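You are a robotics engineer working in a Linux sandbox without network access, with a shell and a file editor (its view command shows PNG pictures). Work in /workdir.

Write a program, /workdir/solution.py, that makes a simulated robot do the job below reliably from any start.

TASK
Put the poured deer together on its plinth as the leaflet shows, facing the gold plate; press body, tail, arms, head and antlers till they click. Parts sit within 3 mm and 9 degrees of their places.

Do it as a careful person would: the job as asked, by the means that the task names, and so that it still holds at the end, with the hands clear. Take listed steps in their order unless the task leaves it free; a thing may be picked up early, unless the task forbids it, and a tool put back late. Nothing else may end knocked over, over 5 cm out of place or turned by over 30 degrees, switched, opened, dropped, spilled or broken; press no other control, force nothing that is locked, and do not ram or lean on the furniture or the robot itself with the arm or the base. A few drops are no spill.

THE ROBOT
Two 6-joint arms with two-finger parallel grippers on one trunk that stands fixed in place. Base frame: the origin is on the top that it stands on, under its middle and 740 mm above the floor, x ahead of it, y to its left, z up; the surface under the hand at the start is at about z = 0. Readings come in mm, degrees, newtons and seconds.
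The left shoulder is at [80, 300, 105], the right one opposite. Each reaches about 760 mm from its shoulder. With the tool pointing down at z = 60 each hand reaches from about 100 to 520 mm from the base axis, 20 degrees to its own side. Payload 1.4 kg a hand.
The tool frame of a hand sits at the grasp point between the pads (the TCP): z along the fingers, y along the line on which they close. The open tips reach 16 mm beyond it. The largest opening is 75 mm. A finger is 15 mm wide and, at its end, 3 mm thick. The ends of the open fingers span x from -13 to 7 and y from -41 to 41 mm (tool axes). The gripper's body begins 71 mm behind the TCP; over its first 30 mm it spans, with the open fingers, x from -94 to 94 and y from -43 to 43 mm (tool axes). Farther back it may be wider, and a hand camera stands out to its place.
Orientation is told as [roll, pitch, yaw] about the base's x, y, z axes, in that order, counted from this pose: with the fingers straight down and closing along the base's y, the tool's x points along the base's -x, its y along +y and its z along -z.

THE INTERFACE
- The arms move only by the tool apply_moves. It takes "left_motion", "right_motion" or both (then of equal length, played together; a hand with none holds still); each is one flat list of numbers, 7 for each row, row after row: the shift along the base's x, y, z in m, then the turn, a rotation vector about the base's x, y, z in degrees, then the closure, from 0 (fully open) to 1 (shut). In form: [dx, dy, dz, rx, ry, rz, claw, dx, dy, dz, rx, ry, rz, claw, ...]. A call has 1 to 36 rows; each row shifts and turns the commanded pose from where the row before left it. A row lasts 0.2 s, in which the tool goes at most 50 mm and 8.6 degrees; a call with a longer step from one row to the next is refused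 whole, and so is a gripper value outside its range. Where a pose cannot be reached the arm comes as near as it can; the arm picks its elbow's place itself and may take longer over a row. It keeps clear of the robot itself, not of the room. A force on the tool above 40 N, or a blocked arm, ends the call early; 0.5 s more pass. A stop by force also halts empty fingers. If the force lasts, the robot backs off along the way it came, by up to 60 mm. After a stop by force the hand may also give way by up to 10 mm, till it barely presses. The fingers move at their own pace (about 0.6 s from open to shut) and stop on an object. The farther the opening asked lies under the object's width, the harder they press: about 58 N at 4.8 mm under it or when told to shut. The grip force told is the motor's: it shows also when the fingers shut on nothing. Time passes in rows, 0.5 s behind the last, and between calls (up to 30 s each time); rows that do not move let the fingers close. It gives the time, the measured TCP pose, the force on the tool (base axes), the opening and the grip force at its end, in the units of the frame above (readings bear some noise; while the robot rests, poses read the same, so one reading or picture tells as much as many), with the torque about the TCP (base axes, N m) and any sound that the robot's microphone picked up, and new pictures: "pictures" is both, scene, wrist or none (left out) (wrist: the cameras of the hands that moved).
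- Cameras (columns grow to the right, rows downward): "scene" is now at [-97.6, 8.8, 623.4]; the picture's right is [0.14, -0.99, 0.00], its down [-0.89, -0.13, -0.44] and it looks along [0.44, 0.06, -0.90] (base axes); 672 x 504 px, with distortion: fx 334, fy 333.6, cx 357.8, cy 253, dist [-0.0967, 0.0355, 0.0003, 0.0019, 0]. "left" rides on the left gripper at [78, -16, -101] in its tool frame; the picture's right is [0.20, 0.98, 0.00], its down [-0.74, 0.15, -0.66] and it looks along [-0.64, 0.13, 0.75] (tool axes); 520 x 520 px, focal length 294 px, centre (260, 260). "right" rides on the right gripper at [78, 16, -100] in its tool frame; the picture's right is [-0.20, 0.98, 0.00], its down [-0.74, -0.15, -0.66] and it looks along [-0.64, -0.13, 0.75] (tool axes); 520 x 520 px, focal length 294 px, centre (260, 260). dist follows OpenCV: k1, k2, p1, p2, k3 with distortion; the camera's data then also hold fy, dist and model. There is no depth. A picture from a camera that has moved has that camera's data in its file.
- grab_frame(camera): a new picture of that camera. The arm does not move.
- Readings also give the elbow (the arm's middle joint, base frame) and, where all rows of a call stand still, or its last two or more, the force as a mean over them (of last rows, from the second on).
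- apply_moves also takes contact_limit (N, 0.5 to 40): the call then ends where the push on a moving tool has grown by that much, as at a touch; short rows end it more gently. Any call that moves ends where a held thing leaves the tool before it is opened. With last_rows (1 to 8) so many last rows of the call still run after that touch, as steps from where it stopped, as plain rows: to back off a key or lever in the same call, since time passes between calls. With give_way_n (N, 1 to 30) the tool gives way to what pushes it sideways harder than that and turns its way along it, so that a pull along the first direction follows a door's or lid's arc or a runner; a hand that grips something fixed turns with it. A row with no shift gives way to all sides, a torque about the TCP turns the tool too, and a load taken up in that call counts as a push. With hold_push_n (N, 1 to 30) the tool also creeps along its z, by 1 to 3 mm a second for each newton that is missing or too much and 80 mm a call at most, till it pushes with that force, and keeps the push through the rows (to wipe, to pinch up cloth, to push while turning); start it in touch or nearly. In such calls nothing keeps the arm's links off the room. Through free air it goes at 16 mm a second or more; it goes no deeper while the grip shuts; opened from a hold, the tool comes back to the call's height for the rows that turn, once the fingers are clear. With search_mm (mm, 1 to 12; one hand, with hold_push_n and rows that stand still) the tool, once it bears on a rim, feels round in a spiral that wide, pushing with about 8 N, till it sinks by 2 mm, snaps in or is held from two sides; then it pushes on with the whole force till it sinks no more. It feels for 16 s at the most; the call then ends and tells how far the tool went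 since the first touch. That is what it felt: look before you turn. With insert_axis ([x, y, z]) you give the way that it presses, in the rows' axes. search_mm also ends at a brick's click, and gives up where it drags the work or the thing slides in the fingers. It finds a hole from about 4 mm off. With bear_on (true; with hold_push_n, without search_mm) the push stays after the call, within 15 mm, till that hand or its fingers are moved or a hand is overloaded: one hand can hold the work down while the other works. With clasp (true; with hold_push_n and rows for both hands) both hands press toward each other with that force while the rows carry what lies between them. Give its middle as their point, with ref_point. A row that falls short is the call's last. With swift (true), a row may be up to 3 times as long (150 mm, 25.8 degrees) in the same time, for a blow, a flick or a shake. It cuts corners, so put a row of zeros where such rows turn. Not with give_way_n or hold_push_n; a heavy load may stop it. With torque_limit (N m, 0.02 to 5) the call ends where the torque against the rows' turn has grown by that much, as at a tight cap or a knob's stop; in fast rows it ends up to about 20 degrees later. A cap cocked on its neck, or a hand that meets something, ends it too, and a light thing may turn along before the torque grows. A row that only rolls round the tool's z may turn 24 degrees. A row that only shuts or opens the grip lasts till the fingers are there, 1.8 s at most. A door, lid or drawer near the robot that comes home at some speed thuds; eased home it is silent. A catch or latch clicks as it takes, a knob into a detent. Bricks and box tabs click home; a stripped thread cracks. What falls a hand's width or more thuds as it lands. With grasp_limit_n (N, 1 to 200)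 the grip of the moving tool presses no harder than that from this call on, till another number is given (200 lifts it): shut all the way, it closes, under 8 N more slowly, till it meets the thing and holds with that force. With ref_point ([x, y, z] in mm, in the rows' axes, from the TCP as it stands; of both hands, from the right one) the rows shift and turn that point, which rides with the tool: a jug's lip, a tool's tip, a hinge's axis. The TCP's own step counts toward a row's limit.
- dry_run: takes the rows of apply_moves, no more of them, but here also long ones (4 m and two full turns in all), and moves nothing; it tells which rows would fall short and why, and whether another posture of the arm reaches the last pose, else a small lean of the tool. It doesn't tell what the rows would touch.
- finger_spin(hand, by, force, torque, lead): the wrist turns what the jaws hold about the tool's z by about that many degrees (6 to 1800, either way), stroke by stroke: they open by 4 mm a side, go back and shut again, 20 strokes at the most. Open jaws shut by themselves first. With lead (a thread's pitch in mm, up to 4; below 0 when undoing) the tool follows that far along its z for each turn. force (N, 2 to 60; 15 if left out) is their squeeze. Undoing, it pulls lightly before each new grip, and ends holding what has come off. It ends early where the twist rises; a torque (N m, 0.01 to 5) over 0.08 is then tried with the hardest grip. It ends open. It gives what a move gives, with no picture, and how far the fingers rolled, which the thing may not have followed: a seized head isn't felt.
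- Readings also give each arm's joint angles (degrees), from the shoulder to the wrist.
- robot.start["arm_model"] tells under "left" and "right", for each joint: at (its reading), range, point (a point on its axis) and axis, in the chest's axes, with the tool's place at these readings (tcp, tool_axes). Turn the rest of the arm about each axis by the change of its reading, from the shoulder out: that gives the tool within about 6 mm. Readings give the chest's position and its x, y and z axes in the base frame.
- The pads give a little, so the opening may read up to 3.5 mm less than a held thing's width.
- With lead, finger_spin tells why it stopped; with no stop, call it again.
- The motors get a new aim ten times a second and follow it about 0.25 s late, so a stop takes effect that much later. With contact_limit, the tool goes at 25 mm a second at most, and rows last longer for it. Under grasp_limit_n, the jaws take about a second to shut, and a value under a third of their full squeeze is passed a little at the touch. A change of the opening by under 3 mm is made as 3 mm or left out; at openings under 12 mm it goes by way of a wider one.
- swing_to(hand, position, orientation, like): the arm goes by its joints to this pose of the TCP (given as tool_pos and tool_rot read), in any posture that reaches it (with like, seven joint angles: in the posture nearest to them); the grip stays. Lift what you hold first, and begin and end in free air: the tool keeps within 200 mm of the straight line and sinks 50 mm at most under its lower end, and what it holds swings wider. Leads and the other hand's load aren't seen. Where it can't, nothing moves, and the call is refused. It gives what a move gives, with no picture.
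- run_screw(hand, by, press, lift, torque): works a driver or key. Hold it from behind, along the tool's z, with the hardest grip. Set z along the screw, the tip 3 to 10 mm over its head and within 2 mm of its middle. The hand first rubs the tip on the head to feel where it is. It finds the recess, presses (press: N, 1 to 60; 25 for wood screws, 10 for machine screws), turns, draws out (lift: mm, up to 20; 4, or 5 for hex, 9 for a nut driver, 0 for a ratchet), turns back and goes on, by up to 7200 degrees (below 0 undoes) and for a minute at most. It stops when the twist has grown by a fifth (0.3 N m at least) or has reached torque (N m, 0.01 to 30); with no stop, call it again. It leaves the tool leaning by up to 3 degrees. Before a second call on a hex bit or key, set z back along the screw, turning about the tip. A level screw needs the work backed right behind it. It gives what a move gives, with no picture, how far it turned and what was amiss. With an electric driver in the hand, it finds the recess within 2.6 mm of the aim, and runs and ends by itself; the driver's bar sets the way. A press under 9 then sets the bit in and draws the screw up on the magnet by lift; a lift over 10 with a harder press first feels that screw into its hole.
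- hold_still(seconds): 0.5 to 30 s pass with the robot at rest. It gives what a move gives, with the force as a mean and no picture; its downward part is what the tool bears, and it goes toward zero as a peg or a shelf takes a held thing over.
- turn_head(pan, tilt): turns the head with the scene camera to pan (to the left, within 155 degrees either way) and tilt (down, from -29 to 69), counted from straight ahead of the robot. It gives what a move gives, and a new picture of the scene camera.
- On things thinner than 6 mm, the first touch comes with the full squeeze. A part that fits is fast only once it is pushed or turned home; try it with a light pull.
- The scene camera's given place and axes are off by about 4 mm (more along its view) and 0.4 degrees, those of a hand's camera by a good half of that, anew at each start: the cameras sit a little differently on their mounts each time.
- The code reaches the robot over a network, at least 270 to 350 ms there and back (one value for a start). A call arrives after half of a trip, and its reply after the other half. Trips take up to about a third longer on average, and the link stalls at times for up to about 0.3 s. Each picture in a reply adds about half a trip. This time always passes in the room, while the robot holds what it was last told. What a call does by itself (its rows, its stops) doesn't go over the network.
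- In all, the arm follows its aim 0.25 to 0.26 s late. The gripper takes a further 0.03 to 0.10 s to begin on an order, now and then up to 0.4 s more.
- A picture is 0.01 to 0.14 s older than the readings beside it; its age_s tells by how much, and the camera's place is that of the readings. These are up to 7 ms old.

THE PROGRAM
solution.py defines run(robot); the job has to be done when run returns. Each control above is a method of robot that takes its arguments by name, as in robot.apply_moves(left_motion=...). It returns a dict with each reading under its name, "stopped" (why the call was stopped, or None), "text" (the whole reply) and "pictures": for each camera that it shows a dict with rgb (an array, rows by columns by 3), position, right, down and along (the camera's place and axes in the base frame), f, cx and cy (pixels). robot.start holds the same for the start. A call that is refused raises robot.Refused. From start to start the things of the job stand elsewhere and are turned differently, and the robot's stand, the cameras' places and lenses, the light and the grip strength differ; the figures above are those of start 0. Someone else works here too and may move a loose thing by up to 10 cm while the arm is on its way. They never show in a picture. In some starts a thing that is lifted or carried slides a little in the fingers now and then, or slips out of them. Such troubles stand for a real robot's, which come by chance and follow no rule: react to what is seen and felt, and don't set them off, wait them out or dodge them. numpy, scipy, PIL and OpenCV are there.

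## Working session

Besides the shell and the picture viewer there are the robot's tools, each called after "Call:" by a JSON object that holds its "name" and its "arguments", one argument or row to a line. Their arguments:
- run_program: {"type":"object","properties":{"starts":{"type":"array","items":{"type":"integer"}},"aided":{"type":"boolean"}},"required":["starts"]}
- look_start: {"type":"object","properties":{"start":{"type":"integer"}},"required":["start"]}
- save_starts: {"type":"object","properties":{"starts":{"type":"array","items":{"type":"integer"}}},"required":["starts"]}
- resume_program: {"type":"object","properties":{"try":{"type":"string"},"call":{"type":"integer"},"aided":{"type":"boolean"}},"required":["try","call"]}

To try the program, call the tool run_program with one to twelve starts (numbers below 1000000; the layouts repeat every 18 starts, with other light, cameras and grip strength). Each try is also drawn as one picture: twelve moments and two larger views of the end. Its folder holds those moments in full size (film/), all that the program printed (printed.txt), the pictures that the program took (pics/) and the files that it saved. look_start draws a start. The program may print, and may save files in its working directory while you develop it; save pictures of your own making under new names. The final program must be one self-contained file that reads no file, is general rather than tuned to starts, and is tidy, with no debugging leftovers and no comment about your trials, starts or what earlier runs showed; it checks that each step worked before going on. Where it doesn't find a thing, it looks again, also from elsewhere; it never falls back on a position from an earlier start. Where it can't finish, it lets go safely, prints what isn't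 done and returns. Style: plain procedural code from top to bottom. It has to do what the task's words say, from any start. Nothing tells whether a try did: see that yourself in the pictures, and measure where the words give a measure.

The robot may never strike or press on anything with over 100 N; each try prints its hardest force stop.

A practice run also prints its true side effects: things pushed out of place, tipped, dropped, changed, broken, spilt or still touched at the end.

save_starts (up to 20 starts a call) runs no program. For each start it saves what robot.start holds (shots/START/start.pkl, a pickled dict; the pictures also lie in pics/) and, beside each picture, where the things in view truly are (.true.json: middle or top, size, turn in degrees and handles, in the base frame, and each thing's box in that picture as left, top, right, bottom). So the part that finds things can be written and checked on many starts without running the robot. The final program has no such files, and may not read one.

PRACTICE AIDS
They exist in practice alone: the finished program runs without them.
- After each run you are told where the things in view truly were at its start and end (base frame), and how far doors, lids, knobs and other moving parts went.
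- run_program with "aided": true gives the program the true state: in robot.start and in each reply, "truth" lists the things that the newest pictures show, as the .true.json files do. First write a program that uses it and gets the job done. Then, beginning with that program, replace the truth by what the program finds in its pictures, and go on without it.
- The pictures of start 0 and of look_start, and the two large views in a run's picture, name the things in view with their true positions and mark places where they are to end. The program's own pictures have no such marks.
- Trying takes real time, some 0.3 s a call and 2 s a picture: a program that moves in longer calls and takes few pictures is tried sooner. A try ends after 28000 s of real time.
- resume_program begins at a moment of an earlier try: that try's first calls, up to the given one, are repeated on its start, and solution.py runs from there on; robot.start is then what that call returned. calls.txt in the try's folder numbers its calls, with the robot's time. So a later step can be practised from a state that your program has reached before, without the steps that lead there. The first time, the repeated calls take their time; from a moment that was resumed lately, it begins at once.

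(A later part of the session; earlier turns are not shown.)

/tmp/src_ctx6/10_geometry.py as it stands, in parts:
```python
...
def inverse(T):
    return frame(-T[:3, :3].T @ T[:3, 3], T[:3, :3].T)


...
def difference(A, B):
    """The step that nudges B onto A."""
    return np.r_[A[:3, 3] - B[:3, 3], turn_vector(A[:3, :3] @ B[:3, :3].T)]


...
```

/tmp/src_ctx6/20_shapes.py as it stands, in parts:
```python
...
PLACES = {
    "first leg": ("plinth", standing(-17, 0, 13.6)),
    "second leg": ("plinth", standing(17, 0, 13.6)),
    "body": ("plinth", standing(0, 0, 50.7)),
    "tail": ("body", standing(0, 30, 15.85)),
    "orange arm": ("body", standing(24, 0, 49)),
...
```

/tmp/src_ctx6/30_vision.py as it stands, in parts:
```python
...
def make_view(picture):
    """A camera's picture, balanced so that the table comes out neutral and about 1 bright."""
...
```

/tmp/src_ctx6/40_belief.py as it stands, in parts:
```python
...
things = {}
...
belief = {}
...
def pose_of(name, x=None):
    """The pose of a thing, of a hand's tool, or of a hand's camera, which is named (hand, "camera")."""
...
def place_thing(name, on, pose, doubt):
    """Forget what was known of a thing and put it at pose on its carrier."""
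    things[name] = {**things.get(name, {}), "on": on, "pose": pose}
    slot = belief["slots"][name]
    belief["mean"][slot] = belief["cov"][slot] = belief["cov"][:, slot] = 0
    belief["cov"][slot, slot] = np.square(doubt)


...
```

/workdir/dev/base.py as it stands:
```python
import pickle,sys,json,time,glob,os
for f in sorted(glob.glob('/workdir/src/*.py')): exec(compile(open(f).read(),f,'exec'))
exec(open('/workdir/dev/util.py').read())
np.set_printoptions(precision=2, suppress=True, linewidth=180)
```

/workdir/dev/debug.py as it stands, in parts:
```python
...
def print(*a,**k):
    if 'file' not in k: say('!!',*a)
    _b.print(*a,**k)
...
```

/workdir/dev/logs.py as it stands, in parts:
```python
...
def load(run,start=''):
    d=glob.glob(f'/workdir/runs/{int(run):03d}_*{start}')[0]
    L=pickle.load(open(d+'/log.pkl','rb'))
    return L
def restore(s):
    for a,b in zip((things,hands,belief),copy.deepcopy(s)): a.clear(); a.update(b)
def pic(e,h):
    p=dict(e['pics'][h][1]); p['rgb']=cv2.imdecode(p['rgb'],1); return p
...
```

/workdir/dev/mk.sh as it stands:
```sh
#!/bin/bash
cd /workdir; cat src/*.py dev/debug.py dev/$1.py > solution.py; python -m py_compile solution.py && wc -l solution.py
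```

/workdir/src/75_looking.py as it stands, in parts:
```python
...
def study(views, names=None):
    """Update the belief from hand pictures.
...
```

```bash
cd /workdir && awk '/plan collar/{f=1} /plan head/{f=0} f' runs/036_start182/out.txt | cut -c1-190 | tail -14; sed -n 1,70p src/20_shapes.py; sed -n 77,171p src/20_shapes.py
```

```text
[373] look l left:95 head:91 coll:100
[375] look l left:96 head:86 coll:99 tail:90
[378] look l left:82 coll:98 head:100
[382] grip collar [ 0.1 -0.4 -0.5  0.1  0.2 -0.2] 31.5 31.3
[384] look l tail:86 coll:96 head:96
[384] plan collar left to body 0.3 pad [ 0. -0. 10.] tilt 7 7 0s
[386] look l grar:94 tail:75 plin:75 head:88 orar:88 coll:97 body:83 sele:92
[389] look lr head:86 plin:87 orar:91 coll:97 body:83 right:85 sele:80 tail:89 grar:96 file:85
[389] above [ 0.7 -0.4 27.1 -1.3 -0.8 -0.7]
[391]   ~ stopped in row 15 (left hand): touch
[391] down [-0.2  0.2  0.6 -0.1 -0.2  0.1] F [0.0, 0.3, 0.4]
[392] look lr head:88 plin:88 orar:92 body:82 coll:90 sele:79 right:86 grar:95 tail:89 file:88
[395] look lr left:93 plin:85 head:88 orar:94 body:81 coll:91 right:86 sele:73 grar:95 tail:89 file:85
[395] left collar on body [ 0.  -0.1  0.2  0.2  0.9  1.5]
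# ---------------------------------------------------------------- the deer kit
# In each part's frame z is up, the deer's front is toward -y, and the face it sits on is at z = 0.

PEG = block((0, 2.5, 5), (-7, 2.5, 5), (-9, 1.2, 3.7))
BOTH = (-1, 1)
POSTS, POST_HEIGHT = (-84, -42, 0, 42, 84), 44
COLLAR_OVER = frame((0, 0, 12), turn((0, 180, 0)))
LEAFLET_RIM = np.array([(-210, -96, 0), (210, -96, 0), (210, 55, 265), (-210, 55, 265)], float)


def plinth_shape():
    pins = [("steel", loft((13.6, 3), (63, 3), (64.8, 1.4), at=(17 * s, 0), n=16)) for s in BOTH]
    return make_shape([("black", loft((0, 53), (11.5, 53), (13.6, 50.9), n=96)), *pins],
                      [("brass", oblong(14.1, 16, 5.4, (0, -40.6)))])


def leg_shape():
    return make_shape([("purple", loft((0, 13.9), (2.1, 15.5), (21.2, 14.8), (36, 13.05)))], [("hole", ring(36, 3.3, n=16))])


def body_shape():
    trunk = loft((0, 30.8, 21.6), (7.1, 35.25, 24.7), (16.2, 36, 25.3), (33.4, 34.7, 24.3), (49, 32, 22.3))
    key = block((60.5, 6.1, 3.85), (71, 6.1, 3.85), (73, 4.4, 2.15))
    return make_shape(
        [("teal", trunk), ("teal", loft((49, 9.1), (60.5, 9.1), n=24)), ("teal", key),
         ("teal", block((4.7, 8.9, 6), (15.85, 8.9, 6), at=(0, 30))), (None, egg((0, -24.6, 22), (10.5, 1.4, 8)))],
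        [("hole", oblong(49, 2.65, 5.2, (24 * s, 0))) for s in BOTH] + [("hole", oblong(15.85, 5.1, 2.7, (0, 30)))])


def head_shape():
    skull = loft((0, 18.2, 11.2), (4.8, 26.2, 18.4), (13.1, 31.3, 21.9), (27.35, 31.95, 22.3), (40.6, 28.2, 19.7), (46, 23.1, 16))
    ears = [("pink", egg((36.8 * s, 2, 34.5), (10.9, 4.5, 5.5), (0, -27 * s, 0))) for s in BOTH]
    eyes = [("hole", egg((13.2 * s, -20, 29.7), (2.3, 1.3, 3.1))) for s in BOTH]
    face = [("white", egg((0, -20.75, 15.7), (12, 9.3, 8.7))), ("hole", egg((0, -29.5, 18.9), (3.8, 1.7, 2.9)))]
    return make_shape([("pink", skull), *ears, *eyes, *face], [("hole", oblong(46, 2.65, 5.15, (13 * s, 0))) for s in BOTH])


def collar_shape():
    return make_shape([("red", loft((0, 15.8), (12, 15.8))), ("brass", egg((0, -19.6, 6.2), (5.2,) * 3))],
                      [(None, ring(z, 7.5, n=16)) for z in (0, 12)])


def tail_shape():
    return make_shape([("white", egg((0, 3.8, 9), (9.1, 8.1, 13), lowest=-43.8)), ("white", PEG @ turn((0, 0, 90)).T)])


def arm_shape(colour):
    shoulder = egg((6.5, 0, 0), (13.55, 10, 10.9), lowest=0)
    limb = egg((20.7, 0, -12.9), (8.55, 9.5, 22.5), (0, -15, 0), lowest=-63.5)
    return make_shape([(colour, solid) for solid in (shoulder, limb, PEG)])


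def antler_shape(colour):
    tines = [egg((x, 0, z), (4.1, 4.1, length), (0, lean, 0))
             for x, z, length, lean in ((5.2, 25.3, 19.4, 14.1), (12.7, 23.3, 10.7, 61.4), (1.1, 33.9, 8.3, -34.5))]
    return make_shape([(colour, solid) for solid in (loft((0, 7), (8, 7), (11, 4.35), n=24), *tines, PEG)])


def rack_shape():
    posts = [("wood", block((6, 9, 9), (POST_HEIGHT, 9, 9), at=(x, 0))) for x in POSTS]
    return make_shape([("wood", block((0, 105, 35), (6, 105, 35))), *posts],
                      [("hole", oblong(POST_HEIGHT, 5.2, 2.7, (x, 0))) for x in POSTS])


def leaflet_shape():
    rims = [np.linspace(LEAFLET_RIM, np.roll(LEAFLET_RIM, -1, 0), 12).reshape(-1, 3) + behind for behind in (0, (0, 9, 0))]
    return make_shape([(None, np.vstack(rims))])


SHAPES = {
# The leaflet's steps in their order: each part, what takes it, and its place on that.
PLACES = {
    "first leg": ("plinth", standing(-17, 0, 13.6)),
    "second leg": ("plinth", standing(17, 0, 13.6)),
    "body": ("plinth", standing(0, 0, 50.7)),
    "tail": ("body", standing(0, 30, 15.85)),
    "orange arm": ("body", standing(24, 0, 49)),
    "green arm": ("body", standing(-24, 0, 49, 180)),
    "collar": ("body", standing(0, 0, 49)),
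    "head": ("body", standing(0, 0, 61)),
    "gold antler": ("head", standing(13, 0, 46)),
    "blue antler": ("head", standing(-13, 0, 46, 180)),
}

# How far above its place each kind of part first meets what takes it, and where the catch stops those that click.
MOUTH = {"leg": 51.2, "body": 14.1, "tail": 9, "arm": 9, "collar": 24, "head": 12, "antler": 9}
CATCH = {"body": 2.5, "tail": 2.5, "arm": 2.5, "head": 7.5, "antler": 2.5}
PEGGED = ("tail", "arm", "antler")

# The ways in which each kind of thing can rest on the table, told by its direction that then points up.
RESTS = {
    "plinth": [UP],
    "rack": [UP],
    "leg": [UP, (1, 0, 0.05), -UP],
    "body": [UP, (0, 1, 0), (0, -1, 0.35), (1, 0, 0), (-1, 0, 0)],
    "tail": [(0, 1, 0.1), (0, -1, 0.4), (1, 0, 0.3), (-1, 0, 0.3)],
    "arm": [(-0.13, 1, -0.08), (-0.13, -1, -0.08)],
    "collar": [UP],
    "head": [UP, (0, -1, 0), -UP, (0, 1, -0.5), (0, 1, 0.7)],
    "antler": [(0, 1, 0.1), (0, -1, 0.1)],
}


def kind_of(name):
    return name.split()[-1]


def colour_of(name):
    return SHAPES[name]["pieces"][0]["colour"]


def middle_of(name, pose):
    corners = apply(pose, SHAPES[name]["corners"])
    return (corners.min(0) + corners.max(0)) / 2


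def rest_pose(name, up):
    """A thing resting on the table over the origin, with its direction up pointing upward."""
    T = frame(R=Rotation.align_vectors([UP], [unit(up)])[0].as_matrix())
    return frame((*-middle_of(name, T)[:2], -apply(T, SHAPES[name]["corners"])[:, 2].min())) @ T


def post_poses(name):
    """The poses in which a part with a peg can stand in the rack."""
    return [standing(x, 0, POST_HEIGHT, yaw) for x in POSTS for yaw in ((0, 180) if name == "tail" else (90, -90))]


# ---------------------------------------------------------------- the gripper

# Cuts across a finger, in the tool's frame: z, front x, back x, and inner and outer y counted from the pad.
FINGER_CUTS = np.array([
    (16.2, 2.0, -2.0, 0, 1.7), (15.2, 4.65, -4.4, 0, 2.75), (6.7, 5.2, -12.65, 0, 4.3), (-9.3, 4.95, -26.9, 0.55, 7.05),
    (-24.3, 5.8, -40.6, 1.65, 12.2), (-37.3, 5.45, -53.1, 2.45, 18.1), (-49.3, 7.4, -82.6, 3.15, 22), (-64, 8, -94, 3.15, 25)])
FINGERTIPS = np.array([0, 0, 16, 1.0])


def finger_shape(side):
    cuts = [[(x, side * y, z) for x in (front, back) for y in (inner, outer)] for z, front, back, inner, outer in FINGER_CUTS]
    return make_shape([("black", np.array(a + b)) for a, b in zip(cuts, cuts[1:])])


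def finger_balls():
    balls = []
    for z in (14.8, 11, 6.5, 1.5, -4, -10, -17, -25, -34, -45, -56):
        front, back, inner, outer = (np.interp(-z, -FINGER_CUTS[:, 0], column) for column in FINGER_CUTS.T[1:])
        radius = (outer - inner) / 2
        for x in np.linspace(front - radius, back + radius, min(6, int((front - back) / 4.5) + 1)):
            balls.append((x, inner + radius, z, radius))
    return np.array(balls)


FINGERS = {side: finger_shape(side) for side in BOTH}
PALM = make_shape([(None, block((-54, 52, 46), (-100, 52, 46), at=(-44, 0)))])
FINGER_BALLS = finger_balls()
ON_FINGERS = 2 * len(FINGER_BALLS)
WRIST = make_shape([(None, block((-58, 54, 48), (-86, 54, 48), at=(-44, 0))), (None, loft((-86, 48), (-215, 48), at=(-44, 0), n=12)),
                    (None, block((-88, 55, 36), (-135, 55, 36), at=(50, 0)))])


def hand_balls(hand, width):
    """Balls (x, y, z, radius) that fill the gripper and its camera, in the tool's frame."""
    fingers = [(FINGER_BALLS + (0, width / 2, 0, 0)) * (1, side, 1, 1) for side in BOTH]
    palm = [(x, y, -70, 16) for x in (-82, -56, -30, -5) for y in (-33, -11, 11, 33)]
    camera = [(x, -SIDE[hand] * (x + 44) / 7.6, x / 5 - 126, radius) for x, radius in ((12, 9), (32, 9), (52, 9), (83, 18))]
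    return np.vstack([*fingers, palm, camera, [(-44, 0, z, 42) for z in (-105, -135, -166)]])
```

```bash
cd /workdir && ls runs/036_start182; ls; ls /workdir/runs/037_start204/film
```

```text
calls.txt
film
film.png
log.pkl
moves.pkl
out.txt
pics
printed.txt
scenes.pkl
solution.py
__pycache__
dev
pics
runs
shots
solution.py
src
start0
view
00_0s.png
01_53s.png
02_109s.png
03_165s.png
04_228s.png
05_368s.png
06_490s.png
07_727s.png
08_851s.png
09_994s.png
10_1153s.png
11_1312s.png
```

```bash
cd /workdir && export OMP_NUM_THREADS=1 OPENBLAS_NUM_THREADS=1 && cat dev/show.py | head -50; python dev/show.py 037 204 collar 45 337 343 363 366 388
```

```text
# usage: show.py run start thing half call[:hand]...
exec(open('/workdir/dev/logs.py').read())
L=load(sys.argv[1],'start'+sys.argv[2]); name=sys.argv[3].replace('_',' '); half=float(sys.argv[4]); ims=[]
for a in sys.argv[5:]:
    raw=a.endswith('r'); before=a.endswith('b'); c=int(a.rstrip('rb')); e=[e for e in L if e['call']==c][-1]
    for h in e['pics']:
        restore(e['after']); centre=None if name=='-' else middle_of(name,pose_of(name))
        ims.append(overlay(e,h,'before' if before else 'after',centre,half,400 if len(sys.argv)>7 else 520,not raw))
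tiles(ims,min(len(ims),3 if len(ims)!=4 else 2))
```

View /workdir/view/a.png

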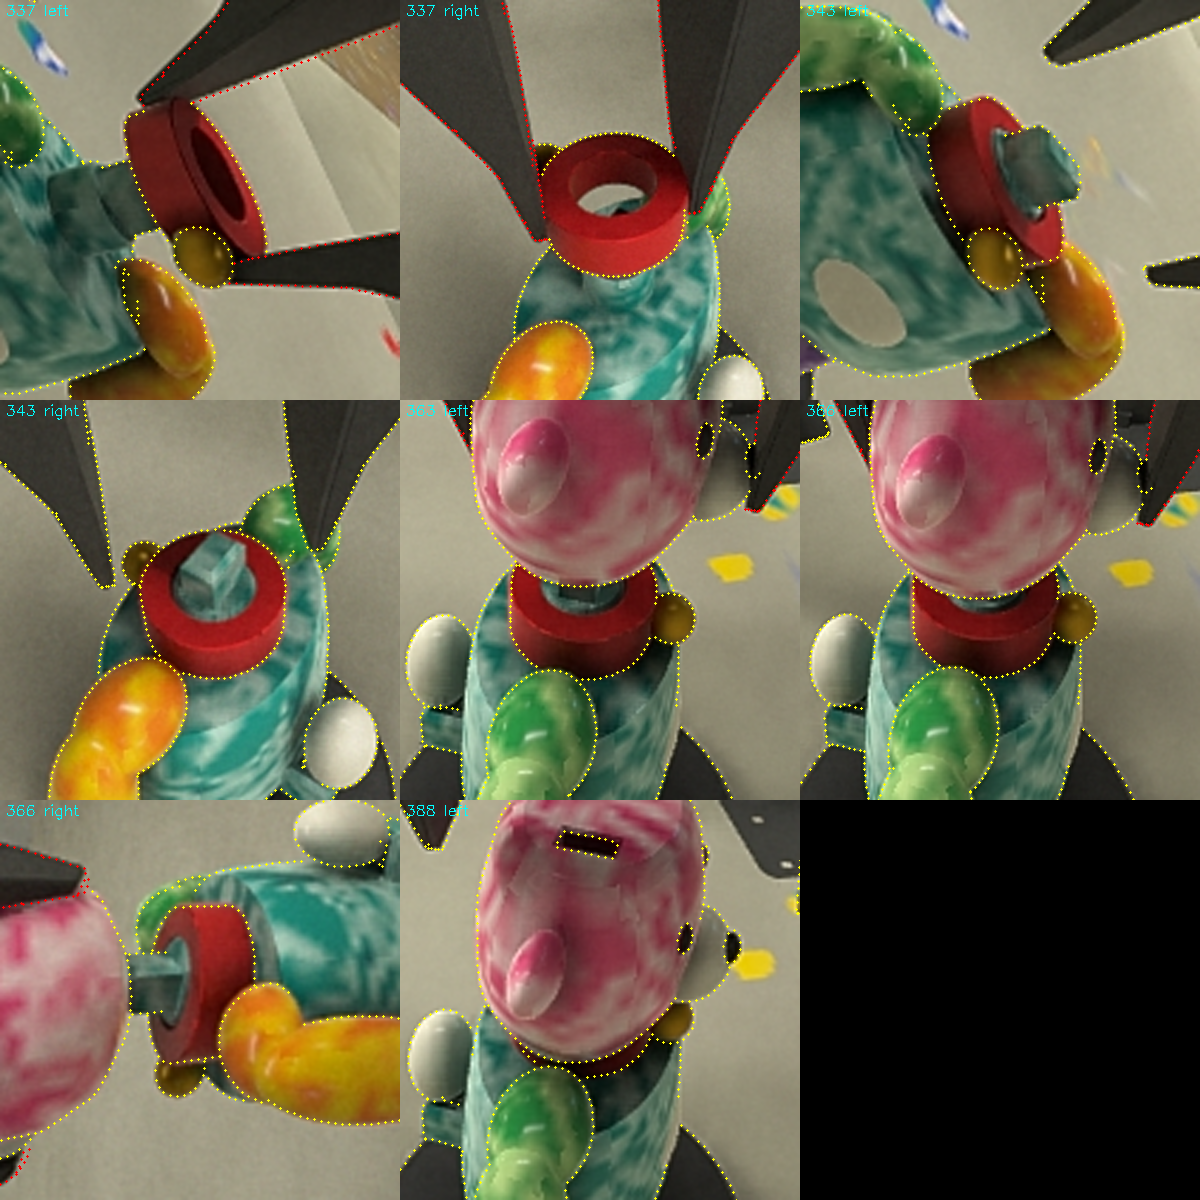

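```bash
cd /workdir && export OMP_NUM_THREADS=1 OPENBLAS_NUM_THREADS=1 && cat dev/logs.py | head -40; sed -n 40,130p src/40_belief.py
```

```text
exec(open('/workdir/dev/base.py').read())
import copy
def load(run,start=''):
    d=glob.glob(f'/workdir/runs/{int(run):03d}_*{start}')[0]
    L=pickle.load(open(d+'/log.pkl','rb'))
    return L
def restore(s):
    for a,b in zip((things,hands,belief),copy.deepcopy(s)): a.clear(); a.update(b)
def pic(e,h):
    p=dict(e['pics'][h][1]); p['rgb']=cv2.imdecode(p['rgb'],1); return p
def overlay(e,h,which='after',centre=None,half=60,size=520,draw=True):
    restore(e[which]); p=pic(e,h); v=make_view(p)
    im=p['rgb'][:,:,::-1].copy(); x0=y0=0; sc=size/520
    if centre is not None:
        c=apply(inverse(pose_of((h,'camera'))),centre); uv=project(v,c); r=int(min(260,half*v['focal'][0]/c[2]))
        x0,y0=np.clip(np.round(uv).astype(int),-100,620)-r; sc=size/(2*r)
        im=cv2.copyMakeBorder(im,400,400,400,400,0)[y0+400:y0+400+2*r,x0+400:x0+400+2*r]
    im=cv2.resize(im,(size,size),interpolation=cv2.INTER_CUBIC)
    if draw:
        for n,l in seen_outlines(h,v,[n for n in things if n!='leaflet']+list(HANDS)).items():
            for q in l['pixel']: cv2.circle(im,tuple(np.round((q-[x0,y0]+0.5)*sc-0.5).astype(int).tolist()),1 if sc>1.5 else 0,(0,255,255) if n in e['met'] else (0,0,255),-1)
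    im=im[::-1,::-1].copy(); cv2.putText(im,f"{e['call']} {h}",(5,15),0,0.5,(255,255,0),1)
    return im


def read_pose(reply, hand):
    R = Rotation.from_euler("xyz", reply[hand + "_tool_rot"], degrees=True).as_matrix()
    return frame(reply[hand + "_tool_pos"], R @ FINGERS_DOWN)


def bent_joints(hand, q, error):
    return error[ZEROS] + np.r_[0, error[SAG] * gravity_load(hand, q), 0]


def base_error(hand, error):
    return nudged(frame(arm_base(hand)), error[BASE]) @ frame(-arm_base(hand))


def true_tool(hand, x):
    """Where the tool is, given where it is read and the arm's errors."""
    error = x[hands[hand]["slot"]]
    q = joints_for(hand, hands[hand]["read"])
    return nudged(base_error(hand, error) @ tool_at(hand, q + bent_joints(hand, q, error)), error[WOBBLE])


def arm_error(hand):
    return belief["mean"][hands[hand]["slot"]]


def joints_at(hand, T):
    """The true joint angles at which the tool truly is at T[..., 4, 4]."""
    return joints_for(hand, inverse(base_error(hand, arm_error(hand))) @ nudged(T, -arm_error(hand)[WOBBLE]))


def reading_at(hand, q):
    """The pose that is read when the joints truly are at q."""
    return tool_at(hand, q - bent_joints(hand, q - bent_joints(hand, q, arm_error(hand)), arm_error(hand)))


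def pose_of(name, x=None):
    """The pose of a thing, of a hand's tool, or of a hand's camera, which is named (hand, "camera")."""
    x = belief["mean"] if x is None else x
    if name is None:
        return np.eye(4)
    if name in HANDS:
        return true_tool(name, x)
    if isinstance(name, tuple):
        hand = hands[name[0]]
        return true_tool(name[0], x) @ nudged(hand["mount"], x[hand["slot"]][MOUNT])
    return pose_of(things[name]["on"], x) @ nudged(things[name]["pose"], x[belief["slots"][name]])


def poses_without(*names):
    return {name: pose_of(name) for name in things if name not in names}


def bottom_of(name):
    """The thing that carries the named one and is carried by no other thing."""
    return bottom_of(things[name]["on"]) if things[name]["on"] in things else name


def stack_on(name):
    """A thing, and with one that no other thing carries, all that it bears."""
    return [thing for thing in things if name in (thing, bottom_of(thing))]


def slots_of(name):
    if name is None:
        return np.zeros(0, int)
    if name in HANDS or isinstance(name, tuple):
        return hands[name if name in HANDS else name[0]]["slot"]
    return np.r_[belief["slots"][name], slots_of(things[name]["on"])]


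def pose_slopes(name):
    """How the pose changes with each entry of the belief: shift and turn about the base frame's origin."""
    if name in things:
        slopes = pose_slopes(things[name]["on"])
        varied = belief["slots"][name]
    else:
        slopes = np.zeros((6, len(belief["mean"])))
        varied = slots_of(name)
    back = inverse(pose_of(name))
    for i in varied:
        x = belief["mean"].copy()
        x[i] += 0.01
        D = pose_of(name, x) @ back
        slopes[:, i] = np.r_[D[:3, 3], D[2, 1], D[0, 2], D[1, 0]] / 0.01
    return slopes


def place_thing(name, on, pose, doubt):
    """Forget what was known of a thing and put it at pose on its carrier."""
    things[name] = {**things.get(name, {}), "on": on, "pose": pose}
```

```bash
cd /workdir && export OMP_NUM_THREADS=1 OPENBLAS_NUM_THREADS=1 && cat > dev/t37.py <<'E'
exec(open('/workdir/dev/logs.py').read())
import re
for d in sys.argv[1:]:
    L=pickle.load(open(d+'/log.pkl','rb')); out=open(d+'/out.txt').read()
    marks={k:[int(x) for x in re.findall(r'\[(\d+)\] left '+k+r' on (?:body|head)',out)] for k in ('collar','head','gold antler','blue antler')}
    if not all(marks.values()): continue
    marks={k:v[-1] for k,v in marks.items()}
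    snaps=[int(x) for x in re.findall(r'\[(\d+)\].*heard: snap',out)]
    groups={}
    seenc=set()
    for e in L:
        if e['call']<marks['collar'] or e['call'] in seenc or e.get('fallen'): continue
        seenc.add(e['call'])
        restore(e['after'])
        if things['collar']['on']!='body' or 'collar' not in e['met'] or not len(e['met']['collar']): continue
        views={h:make_view(pic(e,h)) for h in e['pics']}
        place_thing('collar','body',things['collar']['pose'],(0.4,0.4,0.2,0.5,0.5,8))
        study(views,['collar'])
        s=belief['slots']['collar'][5]; sd=np.sqrt(belief['cov'][s,s])
        yaw=difference(inverse(pose_of('body'))@pose_of('collar'),PLACES['collar'][1])[5]
        groups.setdefault(sum(c<=e['call'] for c in snaps if c>marks['collar']),[]).append((yaw,sd))
    print(d[5:],' | '.join(f'{k}: %.1f±%.1f'%(np.average([y for y,s in g],weights=[s**-2 for y,s in g]),sum(s**-2 for y,s in g)**-.5) for k,g in groups.items()),flush=True)
E
python dev/t37.py runs/036_* > /tmp/a.txt & python dev/t37.py runs/037_* > /tmp/b.txt; wait; cat /tmp/a.txt /tmp/b.txt
```

```text
036_start181 0: -1.1±0.4 | 1: 0.4±0.3 | 2: 0.1±0.5 | 3: 0.5±1.1
036_start182 0: 1.4±0.5 | 1: 3.8±0.7 | 2: 3.0±2.0
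036_start183 0: -0.5±0.3 | 1: 0.1±0.6 | 2: 0.0±0.5 | 3: 0.5±1.0
036_start187 0: -0.2±0.4 | 1: 0.0±0.8 | 2: 0.1±0.4 | 3: 0.7±1.0
036_start188 0: 1.2±0.6 | 1: 2.5±5.2 | 2: 0.9±0.8 | 3: 2.3±1.6
036_start189 0: 0.1±0.4 | 1: 0.9±0.8 | 2: 0.0±0.8 | 3: 1.4±0.8
036_start190 0: 1.2±0.4 | 1: 0.5±0.5 | 2: 0.9±0.5 | 3: 1.1±2.1
036_start191 0: 0.4±0.4 | 1: -1.5±1.4 | 2: -1.9±0.9 | 3: -0.2±3.3
036_start193 0: -0.7±0.4 | 1: -2.3±0.9 | 2: -2.2±1.1 | 3: -1.8±6.7
036_start197 0: 0.8±0.4 | 1: 1.9±0.4 | 2: 2.0±0.4 | 3: 1.3±1.4
036_start200 0: 0.8±0.5 | 1: 0.6±0.7 | 2: 0.7±1.9 | 3: 0.7±1.9
037_start201 0: 0.2±0.3 | 1: -1.2±0.5 | 2: -2.1±0.5 | 3: -1.4±1.0
037_start202 0: -0.2±0.3 | 1: -0.3±0.6 | 2: -0.7±0.5 | 3: 0.4±0.7
037_start204 0: 1.0±0.4 | 1: 4.7±0.7 | 2: 4.8±0.8 | 3: 4.7±1.0
037_start208 0: 0.6±0.4 | 2: 1.1±0.5 | 3: 1.9±1.5
037_start210 0: 1.0±0.5 | 1: 0.5±1.0 | 2: -0.1±0.5 | 3: 0.5±1.0
037_start212 0: -0.4±0.4 | 1: 0.2±0.6 | 2: 1.3±0.6 | 3: 0.8±4.8
037_start213 0: -0.1±0.4 | 1: -1.7±0.7 | 2: -1.5±0.5 | 3: -1.2±1.1
037_start214 0: -0.2±0.3 | 1: -0.6±0.4 | 2: -1.1±0.3 | 3: -1.8±1.0
037_start216 0: 1.8±0.8 | 1: -1.2±0.6 | 2: -1.5±0.7 | 3: -1.2±0.7
037_start218 0: 0.7±0.5 | 1: -1.1±0.6 | 2: -0.9±2.4 | 3: -0.0±3.3
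037_start220 0: 0.3±0.4 | 1: 0.5±0.6 | 2: 0.8±0.4 | 3: 1.3±0.7
```

```bash
cd /workdir && dev/mk.sh full
```

```text
2965 solution.py
```

Call:
{"name": "run_program", "arguments": {
  "starts": [221,239,203,222,223,224,225,227,229,231,232,233]
}}

```text
start 221: the program ran to its end; ended at 1431 s after 479 calls; force stops 0; side effects: none; picture: runs/038_start221/film.png
truly, at the start (base frame, mm): figure plinth middle [302.0, 137.0, 32.0], turned -95.0 degrees; deer leg middle [173.0, 225.0, 18.0], turned -47.0 degrees; deer leg middle [129.0, 431.0, 18.0], turned 48.0 degrees; bell collar middle [171.0, 305.0, 6.0], turned 159.0 degrees; deer body middle [358.0, 401.0, 37.0], turned 79.0 degrees; deer head middle [328.0, 256.0, 23.0], turned -170.0 degrees; deer tail middle [247.0, -123.0, 51.0], turned -69.0 degrees; deer arm middle [282.0, -68.0, 10.0], turned -69.0 degrees; antler middle [221.0, -88.0, 61.0], turned -159.0 degrees; deer arm middle [178.0, 46.0, 10.0], turned 17.0 degrees; antler middle [268.0, -206.0, 61.0], turned 21.0 degrees; figure parts rack middle [244.0, -125.0, 22.0], turned -69.0 degrees; deer leaflet middle [609.0, 124.0, 133.0], turned -88.0 degrees
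truly, at the end (base frame, mm): figure plinth middle [302.0, 136.0, 32.0], turned -97.0 degrees; deer leg middle [304.0, 153.0, 32.0], turned 21.0 degrees; deer leg middle [300.0, 119.0, 32.0], turned -170.0 degrees; bell collar middle [297.0, 137.0, 106.0], turned -98.0 degrees; deer body middle [307.0, 136.0, 87.0], turned -96.0 degrees; deer head middle [298.0, 137.0, 136.0], turned -96.0 degrees; deer tail middle [336.0, 133.0, 74.0], turned -95.0 degrees; deer arm middle [298.0, 101.0, 89.0], turned -97.0 degrees; antler middle [300.0, 117.0, 176.0], turned -97.0 degrees; deer arm middle [306.0, 172.0, 89.0], turned -97.0 degrees; antler middle [305.0, 157.0, 176.0], turned -97.0 degrees
The deer is put together.

start 239: the program ran to its end; ended at 1666 s after 540 calls; force stops 0; side effects: none; picture: runs/038_start239/film.png
truly, at the start (base frame, mm): figure plinth middle [302.0, 137.0, 32.0], turned -95.0 degrees; deer leg middle [173.0, 225.0, 18.0], turned -47.0 degrees; deer leg middle [129.0, 431.0, 18.0], turned 48.0 degrees; bell collar middle [171.0, 305.0, 6.0], turned 159.0 degrees; deer body middle [358.0, 401.0, 37.0], turned 79.0 degrees; deer head middle [328.0, 256.0, 23.0], turned -170.0 degrees; deer tail middle [247.0, -123.0, 51.0], turned -69.0 degrees; deer arm middle [282.0, -68.0, 10.0], turned -69.0 degrees; antler middle [221.0, -88.0, 61.0], turned -159.0 degrees; deer arm middle [178.0, 46.0, 10.0], turned 17.0 degrees; antler middle [268.0, -206.0, 61.0], turned 21.0 degrees; figure parts rack middle [244.0, -125.0, 22.0], turned -69.0 degrees; deer leaflet middle [609.0, 124.0, 133.0], turned -88.0 degrees
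truly, at the end (base frame, mm): figure plinth middle [312.0, 71.0, 32.0], turned -99.0 degrees; deer leg middle [314.0, 87.0, 32.0], turned 33.0 degrees; deer leg middle [309.0, 54.0, 32.0], turned -175.0 degrees; bell collar middle [307.0, 72.0, 106.0], turned -99.0 degrees; deer body middle [317.0, 70.0, 87.0], turned -99.0 degrees; deer head middle [308.0, 72.0, 135.0], turned -100.0 degrees; deer tail middle [345.0, 66.0, 74.0], turned -97.0 degrees; deer arm middle [306.0, 36.0, 89.0], turned -100.0 degrees; antler middle [309.0, 51.0, 176.0], turned -100.0 degrees; deer arm middle [317.0, 106.0, 89.0], turned -99.0 degrees; antler middle [315.0, 92.0, 176.0], turned -98.0 degrees
collar: the collar has slid too far in the fingers
collar: the right arm can't go on
The deer is put together.

start 203: the program ran to its end; ended at 1365 s after 487 calls; force stops 0; side effects: none; picture: runs/038_start203/film.png
truly, at the start (base frame, mm): figure plinth middle [302.0, 137.0, 32.0], turned -95.0 degrees; deer leg middle [173.0, 225.0, 18.0], turned -47.0 degrees; deer leg middle [129.0, 431.0, 18.0], turned 48.0 degrees; bell collar middle [171.0, 305.0, 6.0], turned 159.0 degrees; deer body middle [358.0, 401.0, 37.0], turned 79.0 degrees; deer head middle [328.0, 256.0, 23.0], turned -170.0 degrees; deer tail middle [247.0, -123.0, 51.0], turned -69.0 degrees; deer arm middle [282.0, -68.0, 10.0], turned -69.0 degrees; antler middle [221.0, -88.0, 61.0], turned -159.0 degrees; deer arm middle [178.0, 46.0, 10.0], turned 17.0 degrees; antler middle [268.0, -206.0, 61.0], turned 21.0 degrees; figure parts rack middle [244.0, -125.0, 22.0], turned -69.0 degrees; deer leaflet middle [609.0, 124.0, 133.0], turned -88.0 degrees
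truly, at the end (base frame, mm): figure plinth middle [301.0, 137.0, 32.0], turned -96.0 degrees; deer leg middle [303.0, 154.0, 32.0], turned -10.0 degrees; deer leg middle [299.0, 120.0, 32.0], turned -166.0 degrees; bell collar middle [297.0, 137.0, 106.0], turned -95.0 degrees; deer body middle [306.0, 136.0, 87.0], turned -96.0 degrees; deer head middle [297.0, 138.0, 136.0], turned -96.0 degrees; deer tail middle [335.0, 134.0, 74.0], turned -94.0 degrees; deer arm middle [297.0, 101.0, 89.0], turned -97.0 degrees; antler middle [299.0, 118.0, 176.0], turned -96.0 degrees; deer arm middle [305.0, 173.0, 89.0], turned -96.0 degrees; antler middle [303.0, 159.0, 175.0], turned -96.0 degrees
The deer is put together.

start 222: the program ran to its end; ended at 1290 s after 494 calls; force stops 0; side effects: none; picture: runs/038_start222/film.png
truly, at the start (base frame, mm): figure plinth middle [225.0, -42.0, 32.0], turned -116.0 degrees; deer leg middle [305.0, 167.0, 18.0], turned -95.0 degrees; deer leg middle [434.0, 150.0, 18.0], turned 103.0 degrees; bell collar middle [351.0, -142.0, 6.0], turned 58.0 degrees; deer body middle [126.0, 112.0, 37.0], turned 154.0 degrees; deer head middle [465.0, 358.0, 23.0], turned 85.0 degrees; deer tail middle [449.0, -139.0, 51.0], turned -81.0 degrees; deer arm middle [307.0, 80.0, 10.0], turned -12.0 degrees; antler middle [431.0, -99.0, 61.0], turned -171.0 degrees; deer arm middle [468.0, -341.0, 10.0], turned -77.0 degrees; antler middle [450.0, -224.0, 61.0], turned 9.0 degrees; figure parts rack middle [445.0, -140.0, 22.0], turned -81.0 degrees; deer leaflet middle [645.0, 31.0, 133.0], turned -100.0 degrees
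truly, at the end (base frame, mm): figure plinth middle [225.0, -41.0, 32.0], turned -118.0 degrees; deer leg middle [217.0, -56.0, 32.0], turned 179.0 degrees; deer leg middle [233.0, -26.0, 32.0], turned 162.0 degrees; bell collar middle [221.0, -39.0, 106.0], turned -120.0 degrees; deer body middle [229.0, -43.0, 87.0], turned -119.0 degrees; deer head middle [221.0, -38.0, 135.0], turned -117.0 degrees; deer tail middle [255.0, -57.0, 74.0], turned -121.0 degrees; deer arm middle [208.0, -72.0, 89.0], turned -120.0 degrees; antler middle [216.0, -58.0, 176.0], turned -118.0 degrees; deer arm middle [242.0, -9.0, 89.0], turned -118.0 degrees; antler middle [235.0, -22.0, 175.0], turned -116.0 degrees
The deer is put together.

start 223: the program ran to its end; ended at 1408 s after 520 calls; force stops 0; side effects: none; picture: runs/038_start223/film.png
truly, at the start (base frame, mm): figure plinth middle [236.0, 231.0, 32.0], turned -56.0 degrees; deer leg middle [167.0, 116.0, 18.0], turned 32.0 degrees; deer leg middle [394.0, 91.0, 18.0], turned 17.0 degrees; bell collar middle [454.0, -288.0, 6.0], turned 14.0 degrees; deer body middle [403.0, 347.0, 37.0], turned -58.0 degrees; deer head middle [406.0, 507.0, 23.0], turned 146.0 degrees; deer tail middle [283.0, -159.0, 51.0], turned -74.0 degrees; deer arm middle [298.0, 2.0, 10.0], turned 8.0 degrees; antler middle [260.0, -122.0, 61.0], turned -164.0 degrees; deer arm middle [299.0, 60.0, 10.0], turned -155.0 degrees; antler middle [295.0, -243.0, 61.0], turned 16.0 degrees; figure parts rack middle [279.0, -160.0, 22.0], turned -74.0 degrees; deer leaflet middle [618.0, -10.0, 133.0], turned -83.0 degrees
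truly, at the end (base frame, mm): figure plinth middle [236.0, 230.0, 32.0], turned -57.0 degrees; deer leg middle [226.0, 244.0, 32.0], turned 36.0 degrees; deer leg middle [245.0, 215.0, 32.0], turned -10.0 degrees; bell collar middle [232.0, 227.0, 106.0], turned -58.0 degrees; deer body middle [240.0, 233.0, 87.0], turned -57.0 degrees; deer head middle [232.0, 228.0, 135.0], turned -55.0 degrees; deer tail middle [264.0, 248.0, 74.0], turned -57.0 degrees; deer arm middle [255.0, 200.0, 89.0], turned -57.0 degrees; antler middle [246.0, 214.0, 176.0], turned -54.0 degrees; deer arm middle [216.0, 260.0, 89.0], turned -57.0 degrees; antler middle [223.0, 247.0, 175.0], turned -55.0 degrees
collar: the collar is not where it should be
The deer is put together.

start 224: the program ran to its end; ended at 1355 s after 517 calls; force stops 0; side effects: none; picture: runs/038_start224/film.png
truly, at the start (base frame, mm): figure plinth middle [371.0, 162.0, 32.0], turned 173.0 degrees; deer leg middle [293.0, 345.0, 18.0], turned 11.0 degrees; bell collar middle [326.0, 263.0, 6.0], turned 120.0 degrees; deer body middle [470.0, 365.0, 37.0], turned -139.0 degrees; deer head middle [223.0, 134.0, 23.0], turned 82.0 degrees; deer tail middle [319.0, -25.0, 51.0], turned -93.0 degrees; deer arm middle [487.0, 220.0, 10.0], turned 134.0 degrees; antler middle [310.0, 17.0, 61.0], turned 177.0 degrees; deer arm middle [465.0, -14.0, 10.0], turned -129.0 degrees; antler middle [304.0, -109.0, 61.0], turned -3.0 degrees; figure parts rack middle [315.0, -25.0, 22.0], turned -93.0 degrees; deer leaflet middle [656.0, 103.0, 133.0], turned -91.0 degrees
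truly, at the end (base frame, mm): figure plinth middle [371.0, 164.0, 32.0], turned 169.0 degrees; deer leg middle [354.0, 166.0, 32.0], turned 60.0 degrees; bell collar middle [372.0, 168.0, 106.0], turned 169.0 degrees; deer body middle [370.0, 159.0, 87.0], turned 169.0 degrees; deer head middle [372.0, 168.0, 136.0], turned 168.0 degrees; deer tail middle [365.0, 130.0, 74.0], turned 168.0 degrees; deer arm middle [336.0, 170.0, 89.0], turned 170.0 degrees; antler middle [352.0, 168.0, 176.0], turned 169.0 degrees; antler middle [392.0, 159.0, 175.0], turned 168.0 degrees
green arm: the green arm does not click
The deer is put together.

start 225: the program ran to its end; ended at 1284 s after 487 calls; force stops 0; side effects: none; picture: runs/038_start225/film.png
truly, at the start (base frame, mm): figure plinth middle [437.0, -113.0, 32.0], turned -169.0 degrees; deer leg middle [220.0, 50.0, 18.0], turned -104.0 degrees; deer leg middle [341.0, 265.0, 18.0], turned 139.0 degrees; bell collar middle [333.0, -71.0, 6.0], turned 121.0 degrees; deer body middle [136.0, 30.0, 37.0], turned -9.0 degrees; deer head middle [387.0, 101.0, 23.0], turned 158.0 degrees; deer tail middle [367.0, -308.0, 51.0], turned -114.0 degrees; deer arm middle [226.0, -335.0, 10.0], turned 143.0 degrees; antler middle [374.0, -265.0, 61.0], turned 156.0 degrees; deer arm middle [318.0, -149.0, 10.0], turned -44.0 degrees; antler middle [322.0, -380.0, 61.0], turned -24.0 degrees; figure parts rack middle [363.0, -307.0, 22.0], turned -114.0 degrees; deer leaflet middle [624.0, -101.0, 133.0], turned -91.0 degrees
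truly, at the end (base frame, mm): figure plinth middle [438.0, -113.0, 32.0], turned -169.0 degrees; deer leg middle [421.0, -116.0, 32.0], turned -47.0 degrees; deer leg middle [455.0, -110.0, 32.0], turned 95.0 degrees; bell collar middle [437.0, -108.0, 106.0], turned -169.0 degrees; deer body middle [439.0, -118.0, 87.0], turned -169.0 degrees; deer head middle [438.0, -109.0, 136.0], turned -168.0 degrees; deer tail middle [445.0, -146.0, 74.0], turned -169.0 degrees; deer arm middle [403.0, -120.0, 89.0], turned -169.0 degrees; antler middle [420.0, -117.0, 176.0], turned -168.0 degrees; deer arm middle [473.0, -106.0, 89.0], turned -169.0 degrees; antler middle [460.0, -109.0, 175.0], turned -168.0 degrees
The deer is put together.

start 227: the program ran to its end; ended at 2165 s after 757 calls; force stops 0; side effects: none; picture: runs/038_start227/film.png
truly, at the start (base frame, mm): figure plinth middle [210.0, 224.0, 32.0], turned -142.0 degrees; deer leg middle [330.0, 69.0, 18.0], turned 105.0 degrees; deer leg middle [375.0, 488.0, 18.0], turned -17.0 degrees; bell collar middle [452.0, -144.0, 6.0], turned -10.0 degrees; deer body middle [450.0, 448.0, 37.0], turned -75.0 degrees; deer head middle [431.0, 311.0, 23.0], turned -157.0 degrees; deer tail middle [467.0, 75.0, 51.0], turned -89.0 degrees; deer arm middle [357.0, 409.0, 10.0], turned 170.0 degrees; antler middle [455.0, 117.0, 61.0], turned -179.0 degrees; deer arm middle [259.0, 109.0, 10.0], turned -94.0 degrees; antler middle [457.0, -9.0, 61.0], turned 1.0 degrees; deer leaflet middle [654.0, 279.0, 133.0], turned -92.0 degrees; figure parts rack middle [463.0, 75.0, 22.0], turned -89.0 degrees
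truly, at the end (base frame, mm): figure plinth middle [249.0, 226.0, 32.0], turned -162.0 degrees; deer leg middle [234.0, 221.0, 32.0], turned -153.0 degrees; bell collar middle [248.0, 230.0, 106.0], turned -164.0 degrees; deer body middle [251.0, 221.0, 87.0], turned -163.0 degrees; deer head middle [249.0, 230.0, 136.0], turned -163.0 degrees; deer tail middle [259.0, 193.0, 74.0], turned -164.0 degrees; deer arm middle [215.0, 216.0, 89.0], turned -164.0 degrees; antler middle [232.0, 221.0, 177.0], turned -164.0 degrees; antler middle [271.0, 233.0, 175.0], turned -162.0 degrees
body: the body has slipped out of the left hand
orange arm: the orange arm is not where it should be
gold antler: the rack came up with the gold antler
The deer is put together.

start 229: the program ran to its end; ended at 1218 s after 487 calls; force stops 0; side effects: none; picture: runs/038_start229/film.png
truly, at the start (base frame, mm): figure plinth middle [403.0, 187.0, 32.0], turned -145.0 degrees; deer leg middle [317.0, 10.0, 18.0], turned 46.0 degrees; deer leg middle [336.0, 315.0, 18.0], turned 42.0 degrees; bell collar middle [221.0, 19.0, 6.0], turned -144.0 degrees; deer body middle [156.0, 180.0, 37.0], turned -125.0 degrees; deer head middle [248.0, 179.0, 23.0], turned 92.0 degrees; deer tail middle [377.0, -147.0, 51.0], turned -105.0 degrees; deer arm middle [483.0, -141.0, 10.0], turned 19.0 degrees; antler middle [377.0, -104.0, 61.0], turned 165.0 degrees; deer arm middle [270.0, -195.0, 10.0], turned -169.0 degrees; antler middle [344.0, -225.0, 61.0], turned -15.0 degrees; figure parts rack middle [373.0, -146.0, 22.0], turned -105.0 degrees; deer leaflet middle [612.0, 200.0, 133.0], turned -94.0 degrees
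truly, at the end (base frame, mm): figure plinth middle [402.0, 184.0, 32.0], turned -152.0 degrees; deer leg middle [386.0, 177.0, 32.0], turned -33.0 degrees; bell collar middle [399.0, 188.0, 106.0], turned -153.0 degrees; deer body middle [404.0, 180.0, 87.0], turned -152.0 degrees; deer head middle [400.0, 188.0, 136.0], turned -151.0 degrees; deer tail middle [418.0, 154.0, 74.0], turned -150.0 degrees; deer arm middle [370.0, 167.0, 89.0], turned -152.0 degrees; antler middle [385.0, 176.0, 177.0], turned -152.0 degrees; antler middle [421.0, 195.0, 175.0], turned -152.0 degrees
The deer is put together.

start 231: the program ran to its end; ended at 1640 s after 590 calls; force stops 0; side effects: none; picture: runs/038_start231/film.png
truly, at the start (base frame, mm): figure plinth middle [349.0, -62.0, 32.0], turned 91.0 degrees; deer leg middle [490.0, -45.0, 18.0], turned 93.0 degrees; deer leg middle [292.0, 230.0, 18.0], turned -140.0 degrees; bell collar middle [110.0, -189.0, 6.0], turned -41.0 degrees; deer body middle [276.0, 121.0, 37.0], turned -63.0 degrees; deer head middle [178.0, -4.0, 23.0], turned 47.0 degrees; deer tail middle [408.0, -246.0, 51.0], turned -61.0 degrees; deer arm middle [481.0, -401.0, 10.0], turned 107.0 degrees; antler middle [378.0, -215.0, 61.0], turned -151.0 degrees; antler middle [439.0, -325.0, 61.0], turned 29.0 degrees; figure parts rack middle [405.0, -248.0, 22.0], turned -61.0 degrees; deer leaflet middle [645.0, -117.0, 133.0], turned -93.0 degrees
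truly, at the end (base frame, mm): figure plinth middle [350.0, -62.0, 32.0], turned 92.0 degrees; deer leg middle [350.0, -45.0, 32.0], turned 171.0 degrees; deer leg middle [351.0, -79.0, 32.0], turned -128.0 degrees; bell collar middle [354.0, -62.0, 106.0], turned 91.0 degrees; deer body middle [345.0, -62.0, 87.0], turned 92.0 degrees; deer head middle [354.0, -62.0, 135.0], turned 92.0 degrees; deer tail middle [316.0, -63.0, 74.0], turned 91.0 degrees; deer arm middle [349.0, -26.0, 89.0], turned 91.0 degrees; antler middle [349.0, -43.0, 176.0], turned 93.0 degrees; deer arm middle [351.0, -98.0, 89.0], turned 92.0 degrees; antler middle [351.0, -84.0, 175.0], turned 91.0 degrees
body: the body has slipped out of the left hand
green arm: the green arm is not where it should be
The deer is put together.

start 232: the program ran to its end; ended at 1310 s after 489 calls; force stops 0; side effects: none; picture: runs/038_start232/film.png
truly, at the start (base frame, mm): figure plinth middle [394.0, 94.0, 32.0], turned -90.0 degrees; deer leg middle [188.0, 263.0, 18.0], turned 22.0 degrees; deer leg middle [392.0, 335.0, 18.0], turned 98.0 degrees; bell collar middle [429.0, -28.0, 6.0], turned -48.0 degrees; deer body middle [381.0, 202.0, 37.0], turned -2.0 degrees; deer head middle [454.0, 451.0, 23.0], turned 99.0 degrees; deer tail middle [287.0, -172.0, 51.0], turned -79.0 degrees; deer arm middle [288.0, 213.0, 10.0], turned 149.0 degrees; antler middle [268.0, -133.0, 61.0], turned -169.0 degrees; deer arm middle [225.0, 115.0, 10.0], turned -4.0 degrees; antler middle [292.0, -256.0, 61.0], turned 11.0 degrees; figure parts rack middle [283.0, -173.0, 22.0], turned -79.0 degrees; deer leaflet middle [625.0, 50.0, 133.0], turned -97.0 degrees
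truly, at the end (base frame, mm): figure plinth middle [394.0, 91.0, 32.0], turned -93.0 degrees; deer leg middle [394.0, 74.0, 32.0], turned 10.0 degrees; deer leg middle [395.0, 108.0, 32.0], turned -144.0 degrees; bell collar middle [389.0, 91.0, 106.0], turned -94.0 degrees; deer body middle [399.0, 91.0, 87.0], turned -93.0 degrees; deer head middle [390.0, 92.0, 136.0], turned -93.0 degrees; deer tail middle [428.0, 89.0, 74.0], turned -92.0 degrees; deer arm middle [392.0, 55.0, 89.0], turned -93.0 degrees; antler middle [393.0, 73.0, 177.0], turned -92.0 degrees; deer arm middle [396.0, 127.0, 89.0], turned -94.0 degrees; antler middle [395.0, 114.0, 175.0], turned -94.0 degrees
The deer is put together.

start 233: the program ran to its end; ended at 1574 s after 613 calls; force stops 0; side effects: none; picture: runs/038_start233/film.png
truly, at the start (base frame, mm): figure plinth middle [429.0, 180.0, 32.0], turned -72.0 degrees; deer leg middle [463.0, 8.0, 18.0], turned -48.0 degrees; deer leg middle [235.0, 170.0, 18.0], turned -52.0 degrees; bell collar middle [313.0, 127.0, 6.0], turned -91.0 degrees; deer body middle [251.0, 268.0, 37.0], turned -44.0 degrees; deer head middle [484.0, 442.0, 23.0], turned 140.0 degrees; deer tail middle [333.0, -129.0, 51.0], turned -91.0 degrees; deer arm middle [229.0, -82.0, 10.0], turned 14.0 degrees; antler middle [323.0, -87.0, 61.0], turned 179.0 degrees; deer arm middle [242.0, 67.0, 10.0], turned -151.0 degrees; antler middle [320.0, -213.0, 61.0], turned -1.0 degrees; figure parts rack middle [329.0, -129.0, 22.0], turned -91.0 degrees; deer leaflet middle [645.0, 125.0, 133.0], turned -84.0 degrees
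truly, at the end (base frame, mm): figure plinth middle [430.0, 180.0, 32.0], turned -73.0 degrees; deer leg middle [435.0, 164.0, 32.0], turned -78.0 degrees; deer leg middle [425.0, 197.0, 32.0], turned 102.0 degrees; bell collar middle [426.0, 179.0, 106.0], turned -73.0 degrees; deer body middle [435.0, 182.0, 87.0], turned -73.0 degrees; deer head middle [426.0, 180.0, 135.0], turned -72.0 degrees; deer tail middle [462.0, 190.0, 74.0], turned -74.0 degrees; deer arm middle [440.0, 146.0, 89.0], turned -74.0 degrees; antler middle [435.0, 162.0, 176.0], turned -73.0 degrees; deer arm middle [419.0, 215.0, 89.0], turned -73.0 degrees; antler middle [423.0, 201.0, 175.0], turned -72.0 degrees
body: the body has slipped out of the left hand
gold antler: the right arm does not reach that far
The deer is put together.
```

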